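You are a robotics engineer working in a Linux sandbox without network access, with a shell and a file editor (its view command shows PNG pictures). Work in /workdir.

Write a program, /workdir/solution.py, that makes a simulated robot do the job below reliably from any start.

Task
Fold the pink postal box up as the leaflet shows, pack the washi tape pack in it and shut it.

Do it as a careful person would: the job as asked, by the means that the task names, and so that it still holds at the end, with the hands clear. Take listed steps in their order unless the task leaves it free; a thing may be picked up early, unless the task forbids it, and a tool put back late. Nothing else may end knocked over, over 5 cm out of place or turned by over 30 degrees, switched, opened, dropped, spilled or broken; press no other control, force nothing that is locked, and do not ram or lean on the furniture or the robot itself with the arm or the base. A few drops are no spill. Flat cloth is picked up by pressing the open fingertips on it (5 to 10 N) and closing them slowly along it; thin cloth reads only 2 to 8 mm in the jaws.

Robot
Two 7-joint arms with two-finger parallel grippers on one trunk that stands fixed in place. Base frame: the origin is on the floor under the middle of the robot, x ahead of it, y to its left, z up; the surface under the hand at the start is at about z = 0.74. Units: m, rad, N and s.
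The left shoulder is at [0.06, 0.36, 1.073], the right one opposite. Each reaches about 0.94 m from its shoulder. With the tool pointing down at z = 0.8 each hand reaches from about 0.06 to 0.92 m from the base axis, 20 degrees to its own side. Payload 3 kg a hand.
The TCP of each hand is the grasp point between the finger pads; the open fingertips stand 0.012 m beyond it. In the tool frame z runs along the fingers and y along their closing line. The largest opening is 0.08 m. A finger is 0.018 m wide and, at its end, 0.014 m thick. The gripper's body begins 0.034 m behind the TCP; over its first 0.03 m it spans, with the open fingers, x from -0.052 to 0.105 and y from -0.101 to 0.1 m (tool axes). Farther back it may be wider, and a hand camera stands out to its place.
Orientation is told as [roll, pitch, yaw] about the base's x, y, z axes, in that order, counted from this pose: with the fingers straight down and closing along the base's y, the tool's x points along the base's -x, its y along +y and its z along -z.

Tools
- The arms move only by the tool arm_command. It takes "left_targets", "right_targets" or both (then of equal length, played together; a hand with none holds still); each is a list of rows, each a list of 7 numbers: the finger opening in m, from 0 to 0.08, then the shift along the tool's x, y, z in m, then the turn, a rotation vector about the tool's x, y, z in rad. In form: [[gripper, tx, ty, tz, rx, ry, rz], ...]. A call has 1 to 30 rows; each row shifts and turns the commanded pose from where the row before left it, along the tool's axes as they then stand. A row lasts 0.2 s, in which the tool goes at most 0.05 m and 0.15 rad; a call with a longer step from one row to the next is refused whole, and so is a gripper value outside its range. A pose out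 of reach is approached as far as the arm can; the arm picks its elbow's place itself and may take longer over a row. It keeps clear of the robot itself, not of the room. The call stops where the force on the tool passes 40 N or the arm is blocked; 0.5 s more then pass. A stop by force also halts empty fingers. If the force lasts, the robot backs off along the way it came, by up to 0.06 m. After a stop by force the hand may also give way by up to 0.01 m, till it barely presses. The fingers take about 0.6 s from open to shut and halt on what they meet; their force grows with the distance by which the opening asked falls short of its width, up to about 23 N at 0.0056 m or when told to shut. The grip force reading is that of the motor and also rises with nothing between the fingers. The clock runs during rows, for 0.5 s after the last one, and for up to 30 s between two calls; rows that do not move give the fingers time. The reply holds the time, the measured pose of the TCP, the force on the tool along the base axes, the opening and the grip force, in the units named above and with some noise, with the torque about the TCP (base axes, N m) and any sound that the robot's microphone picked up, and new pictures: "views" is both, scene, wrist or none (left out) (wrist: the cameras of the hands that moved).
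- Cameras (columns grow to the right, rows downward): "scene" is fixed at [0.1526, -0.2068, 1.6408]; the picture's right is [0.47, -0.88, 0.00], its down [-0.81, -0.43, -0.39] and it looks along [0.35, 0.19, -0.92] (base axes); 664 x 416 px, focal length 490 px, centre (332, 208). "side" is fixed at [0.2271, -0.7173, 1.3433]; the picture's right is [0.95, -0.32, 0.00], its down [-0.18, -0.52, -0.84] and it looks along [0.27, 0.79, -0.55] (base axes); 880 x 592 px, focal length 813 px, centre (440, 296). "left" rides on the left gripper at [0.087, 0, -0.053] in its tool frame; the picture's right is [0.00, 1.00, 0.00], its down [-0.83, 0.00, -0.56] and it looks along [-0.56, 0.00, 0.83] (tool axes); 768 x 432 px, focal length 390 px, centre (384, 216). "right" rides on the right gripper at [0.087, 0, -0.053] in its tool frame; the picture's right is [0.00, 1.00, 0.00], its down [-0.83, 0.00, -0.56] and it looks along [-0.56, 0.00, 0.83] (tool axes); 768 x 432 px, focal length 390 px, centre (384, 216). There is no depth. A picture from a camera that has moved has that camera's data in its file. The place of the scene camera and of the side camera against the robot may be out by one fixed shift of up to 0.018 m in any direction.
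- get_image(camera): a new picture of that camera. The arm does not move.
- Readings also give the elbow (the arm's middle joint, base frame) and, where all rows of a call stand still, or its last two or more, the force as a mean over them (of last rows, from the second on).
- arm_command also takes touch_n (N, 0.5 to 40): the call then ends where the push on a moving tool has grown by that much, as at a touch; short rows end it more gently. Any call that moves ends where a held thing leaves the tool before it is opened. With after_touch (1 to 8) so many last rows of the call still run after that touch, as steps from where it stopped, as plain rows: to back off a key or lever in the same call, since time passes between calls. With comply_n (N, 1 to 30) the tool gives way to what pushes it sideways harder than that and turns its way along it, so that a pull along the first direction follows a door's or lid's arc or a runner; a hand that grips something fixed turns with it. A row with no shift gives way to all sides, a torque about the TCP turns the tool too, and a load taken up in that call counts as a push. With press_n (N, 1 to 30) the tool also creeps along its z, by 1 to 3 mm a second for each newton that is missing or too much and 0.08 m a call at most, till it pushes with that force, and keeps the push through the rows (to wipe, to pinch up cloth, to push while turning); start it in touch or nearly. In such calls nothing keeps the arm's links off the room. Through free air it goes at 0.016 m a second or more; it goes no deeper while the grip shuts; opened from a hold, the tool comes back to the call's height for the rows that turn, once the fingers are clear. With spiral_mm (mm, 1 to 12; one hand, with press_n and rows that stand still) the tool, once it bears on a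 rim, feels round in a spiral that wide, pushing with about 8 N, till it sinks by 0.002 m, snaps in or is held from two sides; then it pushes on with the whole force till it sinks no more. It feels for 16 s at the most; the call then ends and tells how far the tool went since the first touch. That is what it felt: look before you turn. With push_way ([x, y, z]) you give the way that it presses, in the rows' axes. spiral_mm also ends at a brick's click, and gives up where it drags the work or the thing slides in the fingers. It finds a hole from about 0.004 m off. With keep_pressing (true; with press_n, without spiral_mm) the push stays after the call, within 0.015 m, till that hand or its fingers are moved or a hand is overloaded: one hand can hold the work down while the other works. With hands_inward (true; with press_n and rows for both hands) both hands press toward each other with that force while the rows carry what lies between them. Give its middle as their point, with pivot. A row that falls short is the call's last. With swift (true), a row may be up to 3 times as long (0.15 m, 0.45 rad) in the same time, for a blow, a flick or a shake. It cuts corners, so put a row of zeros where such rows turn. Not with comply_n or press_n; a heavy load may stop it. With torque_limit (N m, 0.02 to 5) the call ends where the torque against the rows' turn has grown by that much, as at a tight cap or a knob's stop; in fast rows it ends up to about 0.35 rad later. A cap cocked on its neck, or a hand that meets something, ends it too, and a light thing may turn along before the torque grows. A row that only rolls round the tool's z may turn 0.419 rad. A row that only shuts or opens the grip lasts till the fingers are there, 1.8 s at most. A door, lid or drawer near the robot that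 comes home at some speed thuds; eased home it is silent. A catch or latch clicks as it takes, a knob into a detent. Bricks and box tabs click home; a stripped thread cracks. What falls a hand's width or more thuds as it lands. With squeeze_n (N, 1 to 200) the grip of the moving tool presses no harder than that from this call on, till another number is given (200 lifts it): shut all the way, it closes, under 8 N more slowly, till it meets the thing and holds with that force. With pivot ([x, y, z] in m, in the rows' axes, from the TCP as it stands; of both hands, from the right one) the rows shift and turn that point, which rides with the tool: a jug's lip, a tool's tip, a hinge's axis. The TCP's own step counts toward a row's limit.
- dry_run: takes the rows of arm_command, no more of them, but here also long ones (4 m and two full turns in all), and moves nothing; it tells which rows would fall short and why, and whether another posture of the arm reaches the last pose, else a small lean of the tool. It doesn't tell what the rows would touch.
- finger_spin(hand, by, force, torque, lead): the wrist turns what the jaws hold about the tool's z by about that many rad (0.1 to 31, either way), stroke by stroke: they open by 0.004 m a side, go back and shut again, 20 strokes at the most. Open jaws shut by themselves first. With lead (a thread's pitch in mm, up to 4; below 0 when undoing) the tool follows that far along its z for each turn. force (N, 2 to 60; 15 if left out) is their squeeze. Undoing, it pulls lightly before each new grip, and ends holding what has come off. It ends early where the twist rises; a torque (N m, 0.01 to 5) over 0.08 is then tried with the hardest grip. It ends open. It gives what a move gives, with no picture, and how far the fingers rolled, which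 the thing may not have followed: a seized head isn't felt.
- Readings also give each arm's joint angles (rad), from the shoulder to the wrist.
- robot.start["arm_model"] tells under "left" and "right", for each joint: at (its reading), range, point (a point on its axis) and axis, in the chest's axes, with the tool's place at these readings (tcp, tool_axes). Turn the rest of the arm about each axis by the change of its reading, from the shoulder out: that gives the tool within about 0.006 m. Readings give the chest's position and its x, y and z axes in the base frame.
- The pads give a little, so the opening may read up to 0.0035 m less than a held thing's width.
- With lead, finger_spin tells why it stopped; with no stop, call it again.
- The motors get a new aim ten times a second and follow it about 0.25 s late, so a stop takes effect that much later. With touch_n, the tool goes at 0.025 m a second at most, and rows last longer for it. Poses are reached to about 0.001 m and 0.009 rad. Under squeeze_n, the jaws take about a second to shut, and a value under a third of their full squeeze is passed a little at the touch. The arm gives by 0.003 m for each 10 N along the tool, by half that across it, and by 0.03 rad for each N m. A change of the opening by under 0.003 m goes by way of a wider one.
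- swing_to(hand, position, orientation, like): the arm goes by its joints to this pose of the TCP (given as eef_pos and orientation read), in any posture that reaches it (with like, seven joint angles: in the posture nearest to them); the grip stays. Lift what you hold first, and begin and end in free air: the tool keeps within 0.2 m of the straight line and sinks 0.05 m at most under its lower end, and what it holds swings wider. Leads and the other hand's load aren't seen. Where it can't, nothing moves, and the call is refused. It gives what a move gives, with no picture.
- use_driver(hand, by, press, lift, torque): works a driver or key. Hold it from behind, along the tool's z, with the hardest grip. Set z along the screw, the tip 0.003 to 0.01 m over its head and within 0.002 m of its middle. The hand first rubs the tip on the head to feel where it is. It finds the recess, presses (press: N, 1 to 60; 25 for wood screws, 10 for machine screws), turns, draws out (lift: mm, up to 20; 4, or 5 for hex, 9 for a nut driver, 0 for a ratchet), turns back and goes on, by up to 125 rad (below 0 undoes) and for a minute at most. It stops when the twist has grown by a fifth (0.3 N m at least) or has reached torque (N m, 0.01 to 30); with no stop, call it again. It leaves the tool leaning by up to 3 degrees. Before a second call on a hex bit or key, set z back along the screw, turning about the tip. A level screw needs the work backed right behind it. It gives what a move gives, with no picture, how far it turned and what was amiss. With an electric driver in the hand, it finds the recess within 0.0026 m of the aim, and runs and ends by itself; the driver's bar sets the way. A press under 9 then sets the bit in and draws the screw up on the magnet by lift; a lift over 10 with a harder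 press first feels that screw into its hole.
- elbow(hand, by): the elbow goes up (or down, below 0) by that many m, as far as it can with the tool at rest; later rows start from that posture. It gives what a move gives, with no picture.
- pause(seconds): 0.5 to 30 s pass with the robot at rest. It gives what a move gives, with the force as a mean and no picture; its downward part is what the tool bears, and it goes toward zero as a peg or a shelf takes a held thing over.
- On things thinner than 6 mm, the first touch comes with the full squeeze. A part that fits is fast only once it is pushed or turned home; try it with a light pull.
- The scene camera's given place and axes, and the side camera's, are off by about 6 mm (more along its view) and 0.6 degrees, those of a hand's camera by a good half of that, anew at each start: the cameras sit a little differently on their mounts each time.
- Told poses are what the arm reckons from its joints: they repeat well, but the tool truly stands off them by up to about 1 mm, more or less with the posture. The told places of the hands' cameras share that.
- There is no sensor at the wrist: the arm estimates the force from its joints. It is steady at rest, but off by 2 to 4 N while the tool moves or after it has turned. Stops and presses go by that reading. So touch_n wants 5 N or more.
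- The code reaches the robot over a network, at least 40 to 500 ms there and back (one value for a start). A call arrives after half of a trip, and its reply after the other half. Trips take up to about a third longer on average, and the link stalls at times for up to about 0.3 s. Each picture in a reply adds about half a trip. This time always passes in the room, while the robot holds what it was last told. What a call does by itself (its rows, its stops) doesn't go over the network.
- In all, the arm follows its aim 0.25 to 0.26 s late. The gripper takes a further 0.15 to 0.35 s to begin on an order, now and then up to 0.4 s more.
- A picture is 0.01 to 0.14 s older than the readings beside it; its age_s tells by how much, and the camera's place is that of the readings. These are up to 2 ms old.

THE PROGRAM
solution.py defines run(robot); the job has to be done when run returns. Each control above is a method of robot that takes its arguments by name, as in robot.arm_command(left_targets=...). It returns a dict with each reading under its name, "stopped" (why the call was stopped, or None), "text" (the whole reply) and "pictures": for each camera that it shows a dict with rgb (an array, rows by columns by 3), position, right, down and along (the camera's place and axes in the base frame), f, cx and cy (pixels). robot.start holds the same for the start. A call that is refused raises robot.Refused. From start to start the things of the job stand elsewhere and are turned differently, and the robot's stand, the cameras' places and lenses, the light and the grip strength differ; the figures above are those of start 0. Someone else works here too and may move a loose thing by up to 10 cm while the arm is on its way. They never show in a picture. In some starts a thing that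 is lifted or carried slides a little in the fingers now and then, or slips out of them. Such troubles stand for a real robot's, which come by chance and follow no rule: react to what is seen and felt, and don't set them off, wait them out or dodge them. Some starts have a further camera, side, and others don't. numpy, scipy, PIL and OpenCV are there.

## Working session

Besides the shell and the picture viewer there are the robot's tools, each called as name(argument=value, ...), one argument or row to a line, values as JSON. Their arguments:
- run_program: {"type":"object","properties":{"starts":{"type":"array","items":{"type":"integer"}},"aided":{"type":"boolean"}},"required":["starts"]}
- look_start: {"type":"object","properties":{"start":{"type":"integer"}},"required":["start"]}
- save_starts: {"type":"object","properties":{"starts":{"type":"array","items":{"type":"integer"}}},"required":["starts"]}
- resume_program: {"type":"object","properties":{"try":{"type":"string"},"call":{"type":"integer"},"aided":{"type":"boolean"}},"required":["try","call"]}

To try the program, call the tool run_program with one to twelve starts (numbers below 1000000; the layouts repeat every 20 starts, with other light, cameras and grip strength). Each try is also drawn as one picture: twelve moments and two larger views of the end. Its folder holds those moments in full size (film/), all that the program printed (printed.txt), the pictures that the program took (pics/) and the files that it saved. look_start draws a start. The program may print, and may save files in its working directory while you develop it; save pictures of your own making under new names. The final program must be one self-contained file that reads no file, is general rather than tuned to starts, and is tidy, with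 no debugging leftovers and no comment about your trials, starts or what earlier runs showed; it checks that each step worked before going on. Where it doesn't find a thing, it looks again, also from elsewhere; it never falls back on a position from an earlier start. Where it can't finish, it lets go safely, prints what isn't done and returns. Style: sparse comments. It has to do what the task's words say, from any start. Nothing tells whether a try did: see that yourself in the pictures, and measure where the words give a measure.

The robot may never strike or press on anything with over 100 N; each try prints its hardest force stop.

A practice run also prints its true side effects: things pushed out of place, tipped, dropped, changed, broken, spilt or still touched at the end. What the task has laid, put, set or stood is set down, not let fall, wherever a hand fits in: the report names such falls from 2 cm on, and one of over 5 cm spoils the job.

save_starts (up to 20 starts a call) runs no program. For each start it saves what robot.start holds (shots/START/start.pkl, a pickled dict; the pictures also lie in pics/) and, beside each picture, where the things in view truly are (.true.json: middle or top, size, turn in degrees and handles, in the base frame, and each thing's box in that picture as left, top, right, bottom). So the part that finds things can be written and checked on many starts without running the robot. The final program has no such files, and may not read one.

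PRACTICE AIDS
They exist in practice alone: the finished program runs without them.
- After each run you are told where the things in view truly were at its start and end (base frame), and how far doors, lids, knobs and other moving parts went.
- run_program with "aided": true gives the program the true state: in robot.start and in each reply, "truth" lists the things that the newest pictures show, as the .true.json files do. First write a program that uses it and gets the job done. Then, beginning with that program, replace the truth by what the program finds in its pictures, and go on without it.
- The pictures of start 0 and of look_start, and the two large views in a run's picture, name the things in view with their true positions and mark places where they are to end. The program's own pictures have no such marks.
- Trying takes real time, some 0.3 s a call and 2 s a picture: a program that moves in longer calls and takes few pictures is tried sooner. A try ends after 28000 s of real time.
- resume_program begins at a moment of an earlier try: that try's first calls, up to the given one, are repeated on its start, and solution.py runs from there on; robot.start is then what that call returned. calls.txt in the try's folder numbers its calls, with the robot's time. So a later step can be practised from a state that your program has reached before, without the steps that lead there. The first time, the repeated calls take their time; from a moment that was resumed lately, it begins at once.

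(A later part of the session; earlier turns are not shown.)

```bash
cd /workdir && ls && wc -l src/*.py dev/*.py && cat src/a_geo.py
```

```text
dev
pics
runs
shots
solution.py
src
start0
   138 src/a_geo.py
   204 src/b_arms.py
    50 src/c_stub.py
   521 src/d_job.py
     8 dev/arms.py
    28 dev/base0.py
    88 dev/base1.py
   139 dev/base2.py
   152 dev/base3.py
    11 dev/build.py
    30 dev/clear.py
    42 dev/e12.py
    20 dev/e13.py
    53 dev/e14.py
    35 dev/e15.py
    18 dev/e16.py
    26 dev/e17.py
    34 dev/e18.py
    36 dev/e19.py
     5 dev/e20.py
     4 dev/e23.py
     6 dev/e24.py
     9 dev/e28.py
    10 dev/e30.py
     9 dev/e32.py
     6 dev/e34.py
    11 dev/e35.py
    15 dev/e38.py
     5 dev/e39.py
     8 dev/e40.py
    25 dev/e41.py
     4 dev/e42.py
     5 dev/e43.py
    17 dev/e51.py
    25 dev/e52.py
    25 dev/e53.py
    26 dev/e56.py
    67 dev/geo.py
    14 dev/mont.py
    21 dev/rect.py
   177 dev/s3.py
    73 dev/s3_old.py
     4 dev/sides.py
   190 dev/sim.py
    71 dev/steps.py
     5 dev/t1.py
     7 dev/t2.py
    88 dev/wrap.py
     9 dev/x1.py
    17 dev/x2.py
  2591 total
"""Folds the pink postal box, packs the washi tape pack in it and shuts it.

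Lengths are in mm and angles in degrees. The box's frame lies under the middle of its base,
with u along the front wall, v toward the lid and z up. A hand's pose is that of the point
between its fingertips.
"""
import re
from contextlib import suppress

import cv2
import numpy as np
from numpy.linalg import inv, norm
from scipy.spatial.transform import Rotation

L, R = 'left', 'right'
OTHER = {L: R, R: L}
SIDE = {L: -1, R: 1}
X, Y, Z = np.eye(3)
TABLE = 740


class Trouble(Exception):
    """A step went wrong in a way that another attempt may mend."""


class OutOfReach(Trouble):
    """A hand stopped short of its pose."""


class Unfinished(Exception):
    """A step stays undone."""


# Geometry

def cos(a):
    return np.cos(np.radians(a))


def sin(a):
    return np.sin(np.radians(a))


def atan(y, x):
    return np.degrees(np.arctan2(y, x))


def wrap(a, period=360):
    return (a + period / 2) % period - period / 2


def frame(p=(0, 0, 0), axes=np.eye(3)):
    m = np.eye(4)
    m[:3, :3], m[:3, 3] = axes, p
    return m


def shift(x=0, y=0, z=0):
    return frame((x, y, z))


def up(z):
    return shift(z=z)


def spin(vector):
    return cv2.Rodrigues(np.array(vector, float))[0]


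def rotvec(m):
    return Rotation.from_matrix(m[:3, :3]).as_rotvec()


def turn(axis, angle, about=(0, 0, 0)):
    axes = spin(np.multiply(axis, np.radians(angle)))
    return frame(about - axes @ about, axes)


def put(m, points):
    return np.asarray(points, float) @ m[:3, :3].T + m[:3, 3]


def lying(x, y, yaw):
    return shift(x, y, TABLE) @ turn(Z, yaw)


def yaw_of(m):
    return atan(m[1, 0], m[0, 0])


def tool(p, camera, lean=0, toward=0, at=(0, 0, 0)):
    """A hand pointing down with its point `at` on p; `camera` and `toward` are azimuths."""
    axes = turn((-sin(toward), cos(toward), 0), lean) @ turn(Z, camera) @ np.diag([1., -1, -1, 1])
    return frame(p) @ axes @ frame(np.negative(at))


TCP = up(-12.2)
DOWN = np.diag([-1., 1, -1])
FRONT_CREASE = (0, -53.5, 1)


def blank():
    """Each panel's parent, a point on its crease, the crease's axis and the panel's outline."""
    def mirrored(half):
        return half + [(-u, v) for u, v in half[::-1]]

    panels = {
        'base': (None, None, None, mirrored([(90.7, -53.5), (90.7, 53.5)])),
        'front': ('base', FRONT_CREASE, -X, mirrored([(88.4, -100.5), (88.4, -53.5)])),
        'back': ('base', (0, 53.5, 1), X, mirrored([(88.4, 53.5), (88.4, 101.4)])),
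        'lid': ('back', (0, 101.4, 1), X, mirrored([(82.5, 101.4), (82.5, 206)])),
        'tuck': ('lid', (0, 206, 1), X, mirrored([(78, 206), (78, 228), (72, 242), (58, 248)])),
    }
    for side, s in SIDE.items():
        for name, parent, outline in (
                ('front ear', 'front', [(88.4, -56), (88.4, -99), (112, -97), (137, -82), (137, -56)]),
                ('back ear', 'back', [(88.4, 56), (137, 56), (137, 82), (112, 97), (88.4, 99)]),
                ('wall', 'base', [(90.7, -53.5), (138.8, -53.5), (138.8, 53.5), (90.7, 53.5)]),
                ('rim', f'{side} wall', [(138.8, -52), (143.6, -52), (143.6, 52), (138.8, 52)]),
                ('lining', f'{side} rim', [(143.6, -51), (188.5, -48), (188.5, 48), (143.6, 51)]),
                ('wing', 'lid', [(82.5, 103), (92.5, 107.4), (102.5, 116.4), (112.5, 129.4), (122, 148),
                                 (122, 187), (82.5, 200)])):
            crease = (s * outline[0][0], 0, 1)
            panels[f'{side} {name}'] = (parent, crease, -s * Y, [(s * u, v) for u, v in outline][::s])
    return panels


PANELS = blank()


def folded(**angles):
    """Where the creases' angles take each panel from its place in the flat blank."""
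    frames = {}
    for name, (parent, at, axis, _) in PANELS.items():
        frames[name] = frames[parent] @ turn(axis, angles.get(name, 0), at) if parent else np.eye(4)
    return frames
```

```bash
cd /workdir && cat src/b_arms.py
```

```text
# Arms

class Chain:
    """One arm's joints."""

    def __init__(self, model, chest):
        self.zero = np.array(model['at'])
        self.limits = np.transpose(model['range'])
        self.points = put(chest, np.multiply(model['point'], 1000))
        axes = np.array(model['axis']) @ chest[:3, :3].T
        self.axes = axes / norm(axes, axis=1)[:, None]
        tool_axes = Rotation.from_matrix(np.transpose(model['tool_axes'])).as_matrix()
        self.tcp = chest @ frame(np.multiply(model['tcp'], 1000), tool_axes)

    def forward(self, q):
        m, points, axes = np.eye(4), [], []
        for point, axis, angle in zip(self.points, self.axes, np.degrees(q - self.zero)):
            points.append(put(m, point))
            axes.append(m[:3, :3] @ axis)
            m = m @ turn(axis, angle, point)
        return m @ self.tcp, np.array(points), np.array(axes)

    def posture(self, goal):
        """Joint angles that reach the goal with the elbow a little outward, or None."""
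        outward = np.sign(self.points[0, 1]) * np.cross(Z, put(goal, (0, 0, -210)) - self.points[0])
        outward /= norm(outward)
        for roll in (-.8, -2.8, 1.2):
            q = np.array([-.5, .3, 1., 2.3, -.4, .9, roll])
            for weight in [.1] * 60 + [0] * 20:
                m, p, a = self.forward(q)
                miss = np.r_[goal[:3, 3] - m[:3, 3], 300 * rotvec(goal @ inv(m)),
                             weight * (110 - outward @ (p[3] - p[0]))]
                if np.abs(miss).max() < .3:
                    return q
                elbow = np.cross(a, p[3] - p) @ outward * (np.arange(7) < 3)
                slope = np.c_[np.cross(a, m[:3, 3] - p), 300 * a, weight * elbow]
                step = np.linalg.solve(slope @ slope.T + 30 * np.eye(7), slope @ miss)
                q = np.clip(q + np.clip(step, -.3, .3), self.limits[0] + .05, self.limits[1] - .05)
        return None


class Arms:
    """Moves the hands through poses that are given in the box's frame."""

    NOISE = np.diag([.6] * 3 + [.004] * 3) ** 2

    def __init__(self, robot):
        self.robot = robot
        self.reply = start = robot.start
        chest = frame(np.multiply(start['chest position'], 1000),
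                      Rotation.from_matrix(np.transpose(start['chest axes'])).as_matrix())
        self.chains = {h: Chain(start['arm_model'][h], chest) for h in SIDE}
        self.box = lying(0, 0, 0)
        self.aim, self.doubt, self.held = {}, {}, {}
        self.opening = {h: min(80, self.width(h)) for h in SIDE}
        for h in SIDE:
            self.resync(h)

    def width(self, h):
        return self.reply[f'{h}_grip_width'] * 1000

    def reading(self, h):
        axes = Rotation.from_euler('xyz', self.reply[f'{h}_orientation']).as_matrix() @ DOWN
        return frame(np.multiply(self.reply[f'{h}_eef_pos'], 1000), axes)

    def aimed(self, h):
        return inv(self.box) @ self.aim[h] @ inv(TCP)

    def actual(self, h):
        return inv(self.box) @ self.reading(h) @ inv(TCP)

    def resync(self, h, slack=0):
        self.aim[h] = self.reading(h)
        self.doubt[h] = self.NOISE + np.diag([slack ** 2] * 3 + [0] * 3)

    def track(self, h, moved, free):
        """Rows count from the commanded pose, which isn't told: estimate it from free-air readings."""
        lever = np.eye(6)
        lever[:3, 3:] = np.cross(moved, np.eye(3))
        self.doubt[h] = doubt = lever @ self.doubt[h] @ lever.T + self.NOISE / 100
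        if free:
            aim, seen = self.aim[h], self.reading(h)
            miss = np.r_[seen[:3, 3] - aim[:3, 3], rotvec(seen @ inv(aim))]
            trust = inv(doubt + self.NOISE)
            if miss @ trust @ miss > 40:
                return self.resync(h)
            step = doubt @ trust @ miss
            self.aim[h] = frame(aim[:3, 3] + step[:3], spin(step[3:]) @ aim[:3, :3])
            self.doubt[h] = doubt - doubt @ trust @ doubt

    def call(self, control, **arguments):
        try:
            self.reply = getattr(self.robot, control)(**arguments)
        except self.robot.Refused as refusal:
            raise Trouble(str(refusal))
        return self.reply['text']

    def check_grips(self):
        for h, least in self.held.items():
            if self.width(h) < least:
                raise Trouble(f'the {h} hand has lost its grip')

    def subdivide(self, ways, step, swivel):
        paths = {h: [(self.aim[h], self.opening[h])] for h in ways}
        for stops in zip(*ways.values()):
            legs = {}
            for h, stop in zip(ways, stops):
                start, opening = paths[h][-1]
                pose, opening = stop if isinstance(stop, tuple) else (stop, opening)
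                leg = inv(start) @ self.box @ pose @ TCP
                legs[h] = (start, leg[:3, 3], rotvec(leg), opening)
            count = int(np.ceil(max(max(1, norm(d) / step, norm(r) / swivel) for _, d, r, _ in legs.values())))
            for h, (start, d, r, opening) in legs.items():
                paths[h] += [(start @ frame(d * t, spin(r * t)), opening) for t in np.arange(1, count + 1) / count]
        return {h: path[1:] for h, path in paths.items()}

    def play(self, ways, step=40, swivel=.14, free=(), **options):
        """Takes each hand through its poses, or pairs of pose and opening; returns what was told."""
        paths, told = self.subdivide(ways, step, swivel), ''
        while any(paths.values()):
            rows, before, done = {}, dict(self.aim), 30
            for h, path in paths.items():
                for pose, opening in path[:done]:
                    leg = inv(self.aim[h]) @ pose
                    row = np.r_[np.clip(opening, 0, 80) / 1000, leg[:3, 3] / 1000, rotvec(leg)]
                    rows.setdefault(f'{h}_targets', []).append(row.tolist())
                    self.aim[h], self.opening[h] = pose, opening
            text = self.call('arm_command', **rows, **options)
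            told += text
            if self.reply['stopped'] or 'out of reach' in text:
                for h in SIDE if 'limit' in text else ways:
                    self.resync(h)
                if 'touch_n' in options:
                    break
                if not self.reply['stopped']:
                    raise OutOfReach('a pose is out of reach')
                if 'left the tool' not in text:
                    raise Trouble(self.reply['stopped'])
                # A flap that leaves the fingers ends a call too.
                row = re.search(r'stopped in row (\d+)', text)
                done = max(1, int(row[1]) - 1) if row else done
            else:
                for h in ways:
                    if 'press_n' in options:
                        self.resync(h, 10)
                    self.track(h, (self.aim[h] - before[h])[:3, 3], h in free)
            self.check_grips()
            paths = {h: path[done:] for h, path in paths.items()}
        return told

    def go(self, h, *stops, **options):
        return self.play({h: stops}, **options)

    def fly(self, h, *stops, **options):
        """Like go, for a move that ends in free air."""
        return self.go(h, *stops, free=[h], **options)

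    def grip(self, h, opening):
        self.held.pop(h, None)
        self.go(h, (self.aimed(h), opening))

    def seize(self, h, least, most):
        self.grip(h, 0)
        if not least < self.width(h) < most:
            raise Trouble(f'the {h} hand has missed its grip')
        self.held[h] = least

    def press(self, h, force, rows=10, opening=None, **options):
        stop = self.aimed(h), self.opening[h] if opening is None else opening
        return self.go(h, *[stop] * rows, press_n=force, **options)

    def wait(self, seconds):
        self.call('pause', seconds=seconds)
        self.check_grips()

    def within_reach(self, h, pose, nearest=310):
        """The pose, moved along the table so that its wrist is neither too near its shoulder nor too far."""
        way = (put(pose, -220 * Z) - put(inv(self.box), self.chains[h].points[0])) * (1, 1, 0)
        return frame(way * (np.clip(norm(way), nearest, 795) / norm(way) - 1)) @ pose

    def rise(self, h, height=130):
        here = self.aimed(h)
        with suppress(OutOfReach):
            self.fly(h, up(45) @ here, self.within_reach(h, up(height) @ here))

    def swing(self, h, pose):
        pose = self.within_reach(h, pose)
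        goal = self.box @ pose @ TCP
        posture = self.chains[h].posture(goal)
        if posture is None:
            return self.fly(h, pose)
        try:
            self.call('swing_to', hand=h, position=(goal[:3, 3] / 1000).tolist(), like=posture.tolist(),
                      orientation=Rotation.from_matrix(goal[:3, :3] @ DOWN).as_euler('xyz').tolist())
        except Trouble:
            return self.fly(h, pose)
        self.resync(h)
        if self.reply['stopped']:
            raise Trouble(self.reply['stopped'])

    def park(self, h):
        self.swing(h, inv(self.box) @ tool((430, -400 * SIDE[h], TABLE + 220), -135 * SIDE[h]))
```

```bash
cd /workdir && cat src/c_stub.py dev/wrap.py dev/build.py
```

```text
class Eyes(Arms):
    def __init__(self, robot):
        super().__init__(robot)
        self.angles = dict.fromkeys(PANELS, 0.)
        self.locked = set()
        self.edge = self.end = self.pack = None

    def around(self, h, azimuth, centre, radius=200, height=215):
        x, y, z = put(self.box, centre)
        pose = inv(self.box) @ tool((x + radius * cos(azimuth), y + radius * sin(azimuth), z + height), azimuth)
        way = inv(self.aimed(h)) @ pose
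        if norm(way[:3, 3]) > 30 or norm(rotvec(way)) > .2:
            self.swing(h, pose)

    def view(self, *hands):
        askew = wrap(yaw_of(self.box) + 90)
        if len(hands) > 1 and self.aim[R][1, 3] + self.aim[L][1, 3] > 2 * self.box[1, 3]:
            hands = R, L
        for h in hands:
            self.around(h, askew * (abs(askew) < 55) - 90 * SIDE[h], 30 * Y)

    def look(self, *hands, find=()):
        self.snap(hands, find)
        b = self.T['pink postal box']
        self.box = lying(b['centre'][0] * 1000, b['centre'][1] * 1000, b['yaw'])
        self.angles.update(self.true)

    def find_pack(self, *hands):
        self.snap(hands, ['pack'])
        b = self.T['washi tape pack']
        self.pack = lying(b['centre'][0] * 1000, b['centre'][1] * 1000, b['yaw'])

    def review(self):
        self.view(L, R)
        self.look(L, R)

    def survey(self):
        for h in SIDE:
            self.park(h)
        self.look()
        self.find_pack()
        for azimuth in (50, 140):
            for h in SIDE:
                self.around(h, -azimuth * SIDE[h], 60 * Y, 190, 235)
            self.look(L, R)
        self.park(R)
        x, y = np.array(self.T['letter rack']['centre'][:2]) * 1000
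        self.edge, self.end = x - 200, y + 675




# ---- development wrapper
import json, pickle, sys, time
LONG = {'front wall': 'front', 'back wall': 'back', 'tuck flap': 'tuck', 'lid': 'lid'}
for _s in SIDE:
    LONG.update({f'{_s} front ear': f'{_s} front ear', f'{_s} back ear': f'{_s} back ear', f'{_s} outer wall': f'{_s} wall', f'{_s} wall top': f'{_s} rim', f'{_s} inner wall': f'{_s} lining', f'{_s} lid wing': f'{_s} wing'})
def short(n): return n if ' ' not in n else n[0] + {'wall': 'O', 'rim': 'T', 'lining': 'I', 'wing': 'w', 'front ear': 'fe', 'back ear': 'be'}[n.split(' ', 1)[1]]
def fm(v, d=0): return '[' + ' '.join(f'{x + 0:.{d}f}' for x in np.round(v, d)) + ']'
class Tap:
    def __init__(s, robot, dev): s._r = robot; s._d = dev; s.start = robot.start; s.Refused = robot.Refused
    def __getattr__(s, k):
        def f(**kw):
            r = getattr(s._r, k)(**kw); s._d.saw(k, kw, r); return r
        return f
class Dev(Job):
    def __init__(s, robot):
        s.T = {}; s.true = {}; s.shown = {}; s.n = 0; s.looks = []; s.logf = open('log.txt', 'w'); LOGF.append(s.logf); s.peak = {}
        tap = Tap(robot, s); s.note(robot.start)
        if 'arm_model' not in robot.start:
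            tap.start = dict(robot.pause(seconds=.5), arm_model=ARM)
        super().__init__(tap)
    def log(s, *a): print(*a, file=s.logf, flush=True)
    def note(s, r):
        for t in r.get('truth') or []:
            s.T[t['name']] = t
            k = LONG.get(t['name'][16:])
            if k: s.true[k] = t['now']
    def saw(s, k, kw, r):
        s.n += 1; s.note(r)
        if k == 'get_image': return
        f = sys._getframe(3)
        while f.f_code.co_name in ('call', 'play', 'go', 'fly', 'grip', 'seize', 'press', 'wait', 'swing', 'park', 'around'): f = f.f_back
        s.reply = r
        o = f"  {s.n}:{r['t']:.0f} {f.f_code.co_name}+{f.f_lineno - f.f_code.co_firstlineno}" + ('' if k == 'arm_command' else ' ' + k)
        for h in SIDE:
            if h + '_targets' in kw or (k == 'pause'):
                o += f" {h[0]}{fm(s.actual(h)[:3, 3], int(s.actual(h)[2, 3] < 4))} e{fm((s.actual(h) - s.aimed(h))[:3, 3], 1)} F{fm(s.box[:3, :3].T @ r[h + '_force'])} g{s.width(h):.1f}"
        b = s.T.get('pink postal box')
        if b: o += f" |{fm(put(inv(s.box), np.array(b['centre']) * 1000))} {wrap(b['yaw'] - yaw_of(s.box)):.0f}/{b['tilt']}"
        for n, a in s.true.items():
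            if abs(a - s.shown.get(n, 0)) >= 2: o += f' {short(n)}={a:.0f}'; s.shown[n] = a
        known = ("stops so far", 't:', 'left_', 'right_', 'chest', 'left joints allow', 'right joints allow')
        o += ''.join(' !!' + l[:110] for l in r['text'].split('\n') if not l.startswith(known) and (k != 'swing_to' or r['stopped']))
        notes = {a: b for a, b in r.get('notes', {}).items() if a[1] != 'f' or a.endswith('table') or b > 25}
        if notes: o += ' {' + ' '.join(f'{a}={b:.0f}' for a, b in notes.items()) + '}'
        s.log(o)
    def snap(s, hands, find):
        shots = {}
        for c in ('scene', *hands):
            shots[c] = s.robot.get_image(camera=c)['pictures'][c]
            if shots[c]: shots[c] = dict(shots[c], n=s.n)
        s.looks.append(dict(n=s.n, shots={c: p and {k: v for k, v in p.items() if k != 'rgb'} for c, p in shots.items()}, find=list(find), box=s.box, angles=dict(s.angles), pack=s.pack, T=dict(s.T), true=dict(s.true), locked=set(s.locked), step=getattr(s, 'step', ''),
                            reply={k: v for k, v in s.reply.items() if k not in ('pictures', 'truth')}))
        pickle.dump(s.looks, open('looks.pkl', 'wb'))
        return shots
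    def attempt(s, name, do, done):
        if FIRST and not name.startswith(FIRST[0]): return True
        FIRST.clear(); s.step = name
        s.log('STEP', name, s.n, repr(dict(box=[round(float(x), 1) for x in (*s.box[:2, 3], yaw_of(s.box))], edge=s.edge and round(s.edge), end=s.end and round(s.end), holder=s.holder, locked=s.locked)))
        pickle.dump({k: v for k, v in vars(s).items() if k in KEEP}, open(f'state{s.n}.pkl', 'wb'))
        def did():
            try: do()
            except Trouble as e:
                s.log('TROUBLE', str(e)[:150])
                if 'side' in s.robot.start.get('pictures', {}) or 1:
                    try: s.robot.get_image(camera='side')
                    except Exception: pass
                if HALT: raise SystemExit
                raise
        ok = super().attempt(name, did, done)
        if LAST and name.startswith(LAST): raise SystemExit
        return ok
KEEP = ('box', 'angles', 'pack', 'locked', 'edge', 'end', 'holder', 'grasp', 'resting', 'level', 'aim', 'doubt', 'held', 'opening', 'mounts', 'true', 'T', 'n')
_Job = Job
def run(robot):
    job = Dev(robot)
    if STATE: vars(job).update(pickle.loads(STATE))
    try: job.work(); job.log('DONE')
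    except SystemExit: pass
    except Unfinished as e:
        job.log('UNFINISHED', str(e)[:60])
        try: job.withdraw()
        except Trouble: pass
def print(*a, file=None, _p=print, **k):
    if file: _p(*a, file=file, **k)
    else: _p('SAID', *[str(x)[:170] for x in a], file=LOGF[0], flush=True)
LOGF = []
"""python dev/build.py [final] [stub] [halt] [last=NAME] [from=RUNDIR:N:NAME]"""
import sys,os,re
os.chdir('/workdir'); A=dict((a.split('=',1)+[1])[:2] for a in sys.argv[1:])
s=''.join(open('src/'+f).read() for f in ('a_geo.py','b_arms.py','c_stub.py' if 'stub' in A else 'c_eyes.py','d_job.py'))
if 'final' not in A:
    first,state=[],None
    if 'from' in A:
        d,n,name=A['from'].split(':'); first=[name]; state=open(f'runs/{d}/state{n}.pkl','rb').read()
    s+=open('dev/wrap.py').read()+re.search(r'ARM=.*\n',open('dev/base3.py').read())[0]+f"FIRST={first!r}; STATE={state!r}; LAST={A.get('last')!r}; HALT={'halt' in A}\n"
    if 'extra' in A: s+=open('dev/'+A['extra']+'.py').read()
open('solution.py','w').write(s); compile(s,'solution.py','exec')
```

```bash
cd /workdir && sed -n 1,270p src/d_job.py
```

```text
# The job

def flap(name, slope, along):
    """A frame on the crease of a wing or the tuck flap, x along the flat flap, for a lid at that slope."""
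    lid = folded(back=84, lid=slope - 84)['lid']
    if name == 'tuck':
        return lid @ shift(along, 206, 1) @ turn(Z, 90)
    return lid @ shift(82.5 * SIDE[name], 101.4 + along, 1) @ turn(Z, 90 - 90 * SIDE[name])


def hook(crease, length, angle, s, slack=0):
    """One pad under the flap's edge and the other fingertip on its face."""
    lean = 35 - .35 * angle
    gap = (15 * cos(lean + angle) + 1.8) / sin(lean + angle)
    edge = length * cos(angle), 0, length * sin(angle)
    return crease @ tool(edge, -90 * s, lean, 0, (0, s * (.9 - gap / 2), -15)), gap + slack


def poke(crease, angle, s, radius=31):
    """The outer fingertip behind the raised flap."""
    spot = radius * cos(angle) + sin(angle), 0, radius * sin(angle) - cos(angle)
    return crease @ tool(spot, -90 * s, np.interp(angle, [80, 120], [10, 0]), 0, (0, -9 * s, 0)), 18


def on_edge(h, u, v=-53.5, lean=22):
    """A pinch on the front wall from above, leaning toward the hand's own side."""
    return tool((u * SIDE[h], v, 28), 90 - 90 * SIDE[h], lean, 90 - 90 * SIDE[h])


class Job(Eyes):
    def __init__(self, robot):
        super().__init__(robot)
        self.holder = self.grasp = self.resting = None

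    def work(self):
        def within(name, low, high):
            return lambda: low < self.angles[name] < high

        def ears(h):
            return [(f'folding the {h} {end} ear in', lambda end=end: self.fold_ear(h, end),
                     within(f'{h} {end} ear', 68, 130)) for end in ('back', 'front')]

        def side(h):
            return f'locking the {h} side wall', lambda: self.fold_side(h), lambda: h in self.locked

        def wing(h):
            return f'folding the {h} lid wing', lambda: self.fold_wing(h), within(f'{h} wing', 78, 130)

        steps = [
            ('finding the box', self.survey, lambda: self.edge is not None),
            ('moving the pack aside', self.clear_pack, self.pack_is_aside),
            ('folding the front wall', self.fold_front, within('front', 72, 110)),
            ('folding the back wall', self.fold_back, within('back', 70, 110)),
            *ears(R), *ears(L), side(L), side(R), wing(R), wing(L),
            ('packing the washi tape', self.pack_tape, self.pack_is_in),
            ('folding the tuck flap', self.raise_lid, within('lid', -35, 100)),
            ('shutting the lid', self.shut_lid, self.is_shut),
        ]
        for number, (name, do, done) in enumerate(steps):
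            if not self.attempt(name, do, done):
                raise Unfinished(', '.join(step[0] for step in steps[number:]))

    def attempt(self, name, do, done):
        troubled = False
        for _ in range(5):
            try:
                if troubled:
                    self.withdraw()
                    self.review()
                troubled = False
                if not done():
                    do()
                if done():
                    return True
                print(f'{name}: not done yet')
            except Trouble as trouble:
                print(f'{name}: {trouble}')
                troubled = True
        return False

    # Holding the box

    def spot(self, x, nearest, farthest, yaw=-90, inset=270):
        """A place for the box: near x, within those distances of the table's edge, and clear of its end."""
        y = min(-40, self.end - inset)
        return lying(np.clip(x, self.edge + nearest, self.edge + farthest), y, yaw)

    def hover(self, h, pose, *find):
        """Goes to a pose over the box and looks, until the box is where the hand expects it."""
        for _ in range(4):
            self.swing(h, pose)
            expected = self.aimed(h)
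            self.look(L, R, find=find)
            if norm((self.aimed(h) - expected)[:3, 3]) < 15:
                return
        raise Trouble("the box doesn't stay where it is")

    def hold(self, h, grasp, place):
        """Holds the box by a wall at that place, with the other hand looking on."""
        if self.holder != h or not np.allclose(grasp, self.grasp):
            self.release()
            self.view(OTHER[h])
            self.hover(h, up(130) @ grasp)
            self.fly(h, (up(60) @ grasp, 40), up(30) @ grasp, grasp, step=25)
            self.seize(h, .8, 10)
            self.holder, self.grasp, self.resting = h, grasp, self.box @ grasp
        self.carry(place)
        self.view(OTHER[h])
        self.look(OTHER[h])
        if norm((self.aimed(h) - grasp)[:3, 3]) > 12:
            raise Trouble('the box has slid in the fingers')

    def carry(self, place):
        h, way = self.holder, inv(self.box) @ place
        if norm(way[:3, 3]) > 12 or abs(yaw_of(way)) > 4:
            grasp = self.aimed(h)
            self.go(h, up(4) @ grasp, way @ up(4) @ grasp, way @ grasp, step=20, swivel=.08)
            self.box, self.resting = place, place @ grasp

    def release(self):
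        h, self.holder = self.holder, None
        if h:
            self.grip(h, 30)
            self.rise(h)

    def withdraw(self):
        """Sets down what is held, lets go and takes both hands up."""
        self.held.clear()
        for h in sorted(SIDE, key=lambda hand: hand == self.holder):
            self.resync(h)
            here = self.aimed(h)
            if h == self.holder:
                if here[2, 3] > 34:
                    self.go(h, inv(self.box) @ self.resting, step=15)
                self.release()
                continue
            if self.opening[h] == 0 and self.width(h) > 30:
                self.go(h, up(10 - here[2, 3]) @ here, step=5, touch_n=10)
            if self.width(h) > .5:
                self.grip(h, max(self.opening[h], self.width(h) + 12))
            if here[2, 3] < 190:
                with suppress(OutOfReach):
                    self.fly(h, self.aimed(h) @ up(-50), step=15)
                self.rise(h, max(45, 200 - self.aimed(h)[2, 3]))

    # The pack

    def lift_pack(self):
        """Takes the pack across its middle with the left hand; returns that grasp."""
        def grasp():
            return inv(self.box) @ tool(self.pack[:3, 3] + 10 * Z, wrap(yaw_of(self.pack) - 105, 180) + 105)

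        self.grip(L, 75)
        for _ in range(4):
            self.swing(L, up(150) @ grasp())
            self.find_pack(L)
            if norm((self.aimed(L) - grasp())[:2, 3]) < 15:
                break
        self.fly(L, up(40) @ grasp(), grasp(), step=30)
        self.seize(L, 36, 50)
        return grasp()

    def set_pack(self, pose):
        self.go(L, pose, step=4)
        self.grip(L, 52)
        self.fly(L, up(150) @ pose)
        self.pack = lying(*(self.box @ pose)[:2, 3], yaw_of(self.box @ pose))
        self.find_pack(L)

    def siding(self):
        y = self.end - 48
        return min(self.edge + 340, 60 + np.sqrt(775 ** 2 - (360 - y) ** 2)), y

    def pack_is_aside(self):
        return norm(self.pack[:2, 3] - self.siding()) < 20 and abs(wrap(yaw_of(self.pack), 180)) < 20

    def clear_pack(self):
        grasp = self.lift_pack()
        goal = inv(self.box) @ tool((*self.siding(), TABLE + 9.5), 180)
        self.fly(L, up(14) @ grasp, up(14) @ goal, step=25)
        self.set_pack(goal)

    def pack_is_in(self):
        corners = put(inv(self.box) @ self.pack, [(u, v, 0) for u in (-62, 62) for v in (-22, 22)])
        return (np.abs(corners[:, :2]) < (88, 56)).all()

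    def pack_tape(self):
        self.find_pack(L)
        x, y = self.box[:2, 3]
        if y > self.pack[1, 3] - 205:
            self.hold(R, on_edge(R, 55), lying(x, self.pack[1, 3] - 230, -90))
        self.release()
        self.view(R)
        grasp = self.lift_pack()
        goal = tool((0, -1, 12), 180)
        self.fly(L, up(14) @ grasp, shift(-200, 0, 12) @ goal, step=25)
        self.look(R)
        self.fly(L, up(52) @ self.aimed(L), up(60) @ goal, up(8) @ goal, step=25)
        self.set_pack(goal)

    # The flat blank

    def slide(self, goal):
        """Cages the flat blank between two fingertips in opposite corners and slides it toward the goal."""
        def pin(h, box, corner, z, slack=6):
            camera = -160 * SIDE[h]
            c, s = abs(cos(camera - yaw_of(box))), abs(sin(camera - yaw_of(box)))
            spot = put(box, (*corner * (137 + slack + 8.6 * c + 13 * s, 52 + slack + 8.6 * s + 13 * c), z))
            x, y, _ = spot - self.chains[h].points[0]
            lean = (np.clip(np.hypot(x, y), 305, 785) - np.hypot(x, y)) / 3.8
            return inv(self.box) @ tool(spot + abs(lean) / 4 * Z, camera, lean, atan(y, x))

        def stage(t, angle):
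            middle = put(self.box, 30 * Y) + (put(goal, 30 * Y) - put(self.box, 30 * Y)) * min(1, 1.5 * t)
            return lying(*middle[:2], yaw_of(self.box) + angle * t) @ shift(0, -30)

        wanted, distance, choices = wrap(yaw_of(goal) - yaw_of(self.box)), norm((goal - self.box)[:3, 3]), []
        for corner in np.array([(-1, 1), (-1, -1), (1, 1), (1, -1)]):
            bearing = wrap(yaw_of(self.box) + atan(*corner[::-1] * (67, 152)) - 90)
            if abs(bearing) < 85:
                angle, lean = np.clip(bearing + wanted, -85, 85) - bearing, 0
                for t in np.linspace(0, 1, 11):
                    axes = [pin(h, stage(t, angle), -SIDE[h] * corner, 0)[:3, 2] for h in SIDE]
                    lean = max(lean, *[atan(norm(axis[:2]), -axis[2]) for axis in axes])
                    gain = t * (abs(angle) + distance / 4 + 10) - .1 * corner.prod() * wanted
                    choices += [(gain - lean / 2 - 20 * max(0, lean - 8), angle, t, corner)] * int(t > .15)
        _, angle, end, corner = max(choices, key=lambda choice: choice[0])
        corners = {L: corner, R: -corner}
        for h in SIDE:
            self.grip(h, 0)
        self.swing(R, pin(R, self.box, corners[R], 140))
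        self.hover(L, pin(L, self.box, corners[L], 140))
        self.play({h: [pin(h, self.box, corners[h], z) for z in (30, 4)] for h in SIDE}, step=25, free=SIDE)
        level = {h: self.feel(h) + .8 for h in SIDE}
        if max(level.values()) > 2.3:
            raise Trouble('a fingertip has landed on the card')
        height = dict(level)
        legs = int(np.ceil(end * (1.5 * distance + 3 * abs(angle)) / 45))
        for leg in range(legs + 1):
            stages = [stage(end * max(0, leg - part) / legs, angle) for part in (.67, .33, 0)]
            self.play({h: [pin(h, box, corners[h], height[h], 2) for box in stages] for h in SIDE}, step=8, free=SIDE)
            for h in SIDE:
                height[h] = level[h] + np.clip(.6 * (self.aimed(h) - self.actual(h))[2, 3], -.6, .6)
        self.box = stage(end, angle)
        for h in SIDE:
            self.rise(h)

    def feel(self, h, height=4):
        """How much higher than thought the table is under the hand."""
        above = self.aimed(h)
        if self.aim[h][0, 3] < self.edge + 5:
            return .3
        self.go(h, up(-height - 1.5) @ above, step=.4, touch_n=7)
        level = max(-1.2, height + (self.actual(h) - above)[2, 3])
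        self.fly(h, above)
        return level

    def bring_to_edge(self):
        """Slides the blank until its front wall overhangs the table, so that a finger gets under it."""
        for _ in range(7):
            self.view(L, R)
            self.look(L, R)
            goal = self.spot(0, 76, 76)
            overhang = self.edge - put(self.box, (-40, -100.5, 0))[0]
            askew = abs(wrap(yaw_of(self.box) + 90))
            if 14 < overhang - askew / 2 < 34 and askew < 10 and abs((self.box - goal)[1, 3]) < 40:
                return
            try:
                self.slide(goal if askew < 55 else self.spot(490, 70, 145, inset=305))
            except Trouble as trouble:
```

```bash
cd /workdir && sed -n 271,530p src/d_job.py
```

```text
                print(f'sliding the blank: {trouble}')
                self.withdraw()
        raise Trouble("the blank doesn't come to the table's edge")

    # Folding: every crease is taken well past square, as the card springs back

    def fold_front(self):
        def finger(angle, radius):
            toe = -40, -53.5 - radius * cos(angle), .7 + radius * sin(angle)
            return tool(toe, 90, np.interp(angle, [0, 60], [25, 30]), -90, 8.7 * X)

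        if self.angles['front'] < 20:
            self.bring_to_edge()
        thumb = tool((10, 38, 2), -90, 38, 90, -8.7 * X)
        self.grip(R, 80)
        self.hover(R, up(130) @ thumb)
        self.fly(R, up(25) @ thumb, up(3) @ thumb)
        self.press(R, 16, 5, push_way=(-self.aim[R][2, :3]).tolist(), keep_pressing=True)
        self.look(L)
        if norm((self.aimed(R) - thumb)[:3, 3]) > 10:
            raise Trouble('the blank has moved')
        start = finger(-10 if self.angles['front'] < 20 else 12, 54)
        self.grip(L, 30)
        self.swing(L, shift(-90, 0, 150) @ start)
        self.fly(L, up(50) @ start, shift(0, -4, 16) @ start, start, step=20)
        if self.angles['front'] < 20:
            self.go(L, *[finger(*at) for at in ((-10, 45), (-7, 41.5), (-1, 39.5), (6, 39), (13, 39))], step=3)
        self.go(L, *[finger(angle, 38) for angle in (*range(22, 143, 10), 147, 147, 147)], step=8)
        self.wait(10)
        self.fly(L, *[finger(angle, 38) for angle in range(132, 50, -15)], shift(-10, -10, 50) @ finger(57, 38),
                 self.within_reach(L, shift(-130, 0, 110) @ finger(57, 38)))
        self.rise(R)
        self.view(L, R)
        self.look(L, R, find=['front'])

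    def fold_back(self):
        """The left hand lifts the blank by its front wall; the right takes a wing and pleats the back wall up."""
        def fork(p, slope, outward, dip, gap):
            return frame(p) @ turn(X, slope) @ turn(Z, -outward) @ turn(X, dip - 90) @ tool(
                (0, 0, 0), 0, at=(0, 1 - gap / 2, 0))

        def wing(height, slope, back=0, lid=0):
            return put(up(height) @ turn(X, slope, FRONT_CREASE) @ folded(back=back, lid=lid)['lid'], (102, 166, 1))

        def pleat(backs, most=90):
            ways = {L: [], R: []}
            for back in backs:
                height = np.interp(back, [20, 60], [20, 0])
                slope = np.interp(back, [4, 10, 40, 65], [18, 17, 7, 0])
                lid = min(most, np.interp(back, [4, 10, 20, 40, 65, 90, 110, 160], [6, 22, 28, 28, 8, -28, -55, -117]))
                ways[L].append(up(height) @ turn(X, np.interp(back, [60, 110], [0, 12]), FRONT_CREASE) @ grasp)
                ways[R].append(fork(wing(height, slope, back, lid), slope + back + lid, 25, 0, 2))
            self.play(ways)

        self.hold(L, on_edge(L, -18, lean=11), self.spot(370, 80, 140, -92))
        grasp, sag = self.aimed(L), -21.4
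        v = wing(110, sag)[1]
        self.swing(R, fork((140, v, 170), -15, 90, 54, 70))
        self.play({L: [up(110) @ turn(X, sag / 2, FRONT_CREASE) @ grasp],
                   R: [(fork((140, v, 60), -15, 90, 54, 70), 70)]}, free=[R])
        self.go(R, *[fork((u, v, 13), -15, 90, 54, 70) for u in (135, 108)], step=10)
        parts = np.linspace(0, 1, 13)[1:]
        self.play({L: [up(110 - 90 * t) @ turn(X, sag / 2 * (1 - t), FRONT_CREASE) @ grasp for t in parts],
                   R: [fork(wing(110 - 90 * t, sag + (18 - sag) * t, 4 * t, 6 * t) - 18 * (1 - t) * Z,
                            43 * t - 15, 90 - 65 * t, 54 - 50 * t, 70) for t in parts]})
        self.go(R, *[(fork(wing(20, 18, 4, 6), 28, 25, 0, gap), gap) for gap in (55, 40, 25, 12, 5)], step=8)
        self.seize(R, .6, 5)
        pleat([7, *range(10, 111, 10), *np.linspace(120, 158, 6)])
        self.wait(30)
        pleat(np.linspace(150, 90, 7), -55)
        self.go(L, grasp)
        self.grip(R, 50)
        self.fly(R, shift(60) @ self.aimed(R), shift(60, 0, 80) @ self.aimed(R))
        self.angles.update({'back': 84, 'lid': -60, 'left back ear': -12, 'right back ear': -12})
        self.view(R)
        self.look(R, find=['back', 'lid'])

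    def hold_for(self, h, inset=345):
        if h == L and self.holder != R:
            self.release()
            self.view(L)
            self.find_pack(L)
            if not self.pack_is_aside():
                self.clear_pack()
        yaw, inset = {L: (-90, inset), R: (-70, 270)}[h]
        self.hold(OTHER[h], on_edge(OTHER[h], 55), self.spot(430, 105, 190, yaw, inset))

    def fold_ear(self, h, end):
        s, e, name = SIDE[h], 1 if end == 'back' else -1, f'{h} {end} ear'

        def finger(angle, off=0):
            normal = np.array([s * sin(angle), e * cos(angle), 0])
            lean = s * (27 - angle / 30), 5 + 3 * normal[1] if e > 0 else 6 * normal[1]
            radius = np.interp(angle, [0, 90], [41, 33]) + off / 2
            spot = s * (88.4 + radius * cos(angle)), e * (54 - radius * sin(angle)), 14 + angle / 50
            camera = -90 + s * (e > 0) * np.interp(angle, [60, 150], [18, 0])
            return tool(spot + normal * (np.abs(normal) @ (12, 8.6, 0) + 1 + off), camera, norm(lean), atan(*lean[::-1]))

        self.hold_for(h)
        start = finger(0, 19 + 6 * e)
        self.swing(h, up(90) @ start @ up(-70))
        self.fly(h, (start @ up(-70), 0))
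        self.go(h, start, *[finger(angle) for angle in (*range(0, 90, 15), *np.linspace(90, 152, 6))])
        self.wait(3)
        self.fly(h, *[finger(angle) for angle in np.linspace(132, 60, 5)], finger(60) @ up(-70),
                 up(70) @ finger(60) @ up(-70))
        self.angles[name] = 87
        self.view(h)
        self.look(h, find=[name])

    def fold_side(self, h):
        s, holder = SIDE[h], OTHER[h]

        def finger(u, z, lean, gap=0, depth=13):
            return tool((s * u, -15, z), -90, lean, 90 - 90 * s, (0, s * (gap / 2 + depth), 0)), gap

        def under(roll):
            u, z = 279 * cos(roll) - 188, 279 * sin(roll)
            return finger(u + np.sqrt(97 ** 2 - (54 - z) ** 2) - 7.5, 26, 32)

        def rolled(roll):
            return turn(Y, -s * roll, (-188 * s, 0, 0)) @ grasp

        self.hold_for(h)
        grasp = self.aimed(holder)
        self.swing(h, finger(215, 170, 33)[0])
        # Tilting the box lets the finger under the wall, which then rides up on it.
        self.play({holder: [rolled(8)], h: [finger(215, 70, 33)]}, free=[h])
        self.go(h, finger(205, 24, 32), finger(179, 24, 32), step=12)
        self.play({holder: [rolled(roll) for roll in range(7, -1, -1)], h: [under(roll) for roll in range(7, -1, -1)]})
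        self.go(h, *[finger(83.2 + 97 * cos(a), 97 * sin(a) - 28, 32) for a in range(38, 75, 6)])
        self.go(h, finger(103, 71, 29), finger(97, 77, 25), finger(91, 82, 21))
        self.go(h, *[finger(88 - 40 * sin(a), 52 + 34 * cos(a), 20 - a / 10) for a in range(10, 61, 10)])
        # The fingers straddle the doubled wall, squeeze it and press its tabs home.
        self.go(h, *[finger(62, z, 13, gap, 0) for z, gap in ((66, 10), (65, 25), (65, 40), *[(64, 54)] * 3)])
        self.go(h, *[finger(62, z, lean, gap, 0) for z, lean, gap in (
            (58, 13, 54), (53, 13, 54), (51, 13, 48), (49, 13, 42), (48, 12, 36), (47, 12, 36), (36, 9, 36),
            (19, 0, 36), (12, 0, 36))], step=6)
        heard = self.go(h, *[finger(92.5 - gap, 12, 0, gap, 0) for gap in (30, 24, 18, 13, 7.3, 7.3, 7.3)])
        for u, gap in ((85, 7.6), (85.8, 6), (84.2, 7.6), (86.6, 6), (85, 9), (86, 3)):
            if 'click' not in heard:
                heard += self.go(h, finger(u, 7, 0, gap, 0))
                heard += self.go(h, *[finger(u, -6, 0, gap, 0)] * 8, step=.7, touch_n=36)
        self.go(h, finger(85, 9, 0, 7.6, 0))
        self.grip(h, 20)
        self.fly(h, finger(78, 90, 0, 20, 0), finger(130, 160, 0, 20, 0))
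        parts = [f'{h} {part}' for part in ('wall', 'rim', 'lining')]
        self.angles.update(dict.fromkeys(parts, 90))
        if 'click' in heard:
            self.locked.add(h)
        self.view(h)
        self.look(h, find=[] if h in self.locked else parts)

    def fold_wing(self, h):
        def crease(angle=0, low=85, high=130):
            return flap(h, np.interp(angle, [low, high], [12, -19]), 60)

        s = SIDE[h]
        self.hold_for(h, 265)
        start, opening = hook(crease(), 44, 0, s, 40)
        self.swing(h, up(110) @ start)
        self.fly(h, (up(70) @ start, opening))
        self.go(h, start, *[hook(crease(), 39.5, 0, s, slack) for slack in (40, 25, 12, 4)], step=20)
        self.go(h, *[hook(crease(), 39.5, angle, s) for angle in np.linspace(0, 66, 8)])
        self.go(h, *[poke(crease(angle), angle, s, 19 + angle / 10) for angle in np.linspace(80, 110, 4)])
        self.go(h, *[poke(crease(angle), angle, s) for angle in np.linspace(120, 162, 6)])
        self.wait(5)
        self.go(h, *[poke(crease(angle, 105, 140), angle, s) for angle in np.linspace(150, 80, 6)])
        self.fly(h, up(60) @ self.aimed(h), shift(40 * s, 0, 100) @ self.aimed(h))
        self.angles.update({f'{h} wing': 95, 'lid': -70})
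        self.view(h)
        self.look(h, find=[f'{h} wing', 'lid'])

    def raise_lid(self):
        """Takes the tuck flap, squares the back wall through the lid, folds the flap and pulls the lid upright."""
        def by_flap(slope, tuck, push=5):
            edge = 26 * cos(tuck), 0, 26 * sin(tuck)
            return shift(0, -push) @ flap('tuck', slope, -45) @ tool(edge, 90, 90 - tuck)

        def scoop(slope, radius=130, gap=64):
            return tool((-45, 57 + radius * cos(slope), 49 + radius * sin(slope)), 180, 30, 90, (0, gap / 2, 0)), gap

        yaw = np.interp(self.edge, [325, 510], [-75, -42])
        self.hold(R, tool((88.3, -33, 32), -90, 20, -90), self.spot(400, 110, 135, yaw, 200))
        self.swing(L, up(110) @ scoop(3, 160)[0])
        self.fly(L, (up(70) @ scoop(3, 160)[0], 64), scoop(3, 160))
        self.go(L, scoop(4, 145), scoop(6), scoop(15), scoop(25), scoop(35, gap=40), scoop(45, gap=24),
                (by_flap(50, 10, 0), 12), step=15)
        self.seize(L, .6, 5)
        self.go(L, *[by_flap(50 - 30 * t, 10 + 70 * t, 0) for t in np.linspace(0, 1, 7)])
        self.go(L, by_flap(20, 80, 16), by_flap(20, 80, 16), step=4)
        self.go(L, *[by_flap(20, tuck) for tuck in np.linspace(85, 122, 6)])
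        self.wait(2)
        self.go(L, *[by_flap(slope, 142 - slope) for slope in np.linspace(26, 106, 11)])
        self.wait(8)
        self.go(L, *[by_flap(slope, 142 - slope) for slope in (99, 92, 86)])
        self.grip(L, 30)
        self.fly(L, self.aimed(L) @ up(-30), shift(-100, 0, 20) @ self.aimed(L) @ up(-40))
        self.release()
        self.angles.update(back=90, lid=-4, tuck=60)
        self.view(L, R)
        self.look(L, R, find=['lid', 'tuck'])

    def shut_lid(self):
        def astride(slope, tuck=132, radius=22):
            """One fingertip on the tuck flap and the other as far down the lid."""
            spot = put(folded(back=90, lid=slope - 90, tuck=tuck)['tuck'], (0, 206 + radius, 0))
            gap = radius * sin(tuck) / cos(24) + np.interp(tuck, [60, 100], [20, 1.6])
            return tool(spot, 0, slope - 114, -90, (0, gap / 2, 0)) @ flip, gap

        def on_lid(slope, lean, gap):
            spot = put(folded(back=90, lid=slope - 90)['lid'], (0, 184, 0))
            return tool(spot, 0, lean, -90, (0, -gap / 2, 0)) @ flip, gap

        h = L if norm(put(self.box, 215 * Y)[:2] - self.chains[L].points[0, :2]) < 790 else R
        flip = turn(Z, 180 * (h == L))
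        self.park(OTHER[h])
        self.grip(h, 44)
        self.look(h, find=['lid', 'tuck'])
        slope, tuck = self.angles['back'] + self.angles['lid'], self.angles['tuck']
        start = astride(slope, tuck - 25, 27)
        self.swing(h, up(110) @ start[0])
        self.fly(h, start)
        self.go(h, *[astride(slope + 4 * t, tuck + (132 - tuck) * t, 27 - 5 * t) for t in np.linspace(0, 1, 7)])
        # Held past square, the flap comes down behind the front wall, and its spring then keeps the lid shut.
        self.go(h, *[up(np.interp(angle, [92, 115, 135, 155], [0, 3, 3, 0])) @ astride(angle)[0]
                     for angle in (*np.linspace(slope + 8, 155, 10), 159, 163)])
        self.go(h, *[on_lid(*stop) for stop in ((163, 42, 22), (163, 35, 26), (164, 28, 31), (165, 21, 40),
                                                (167, 13, 52), (170, 6, 56), (175, 3, 56), (180, 3, 56))])
        self.wait(5)
        self.fly(h, up(10) @ self.aimed(h), up(130) @ self.aimed(h))
        self.angles.update(back=90, lid=90, tuck=90)
        self.view(L, R)
        self.wait(3)
        self.look(L, R, find=['lid'])

    def is_shut(self):
        return self.angles['back'] + self.angles['lid'] > 176


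def run(robot):
    job = Job(robot)
    try:
        job.work()
        print('The box is folded, packed and shut.')
    except Unfinished as rest:
        try:
            job.withdraw()
        except Trouble as trouble:
            print(f'letting go: {trouble}')
        print(f'Not done: {rest}.')
```

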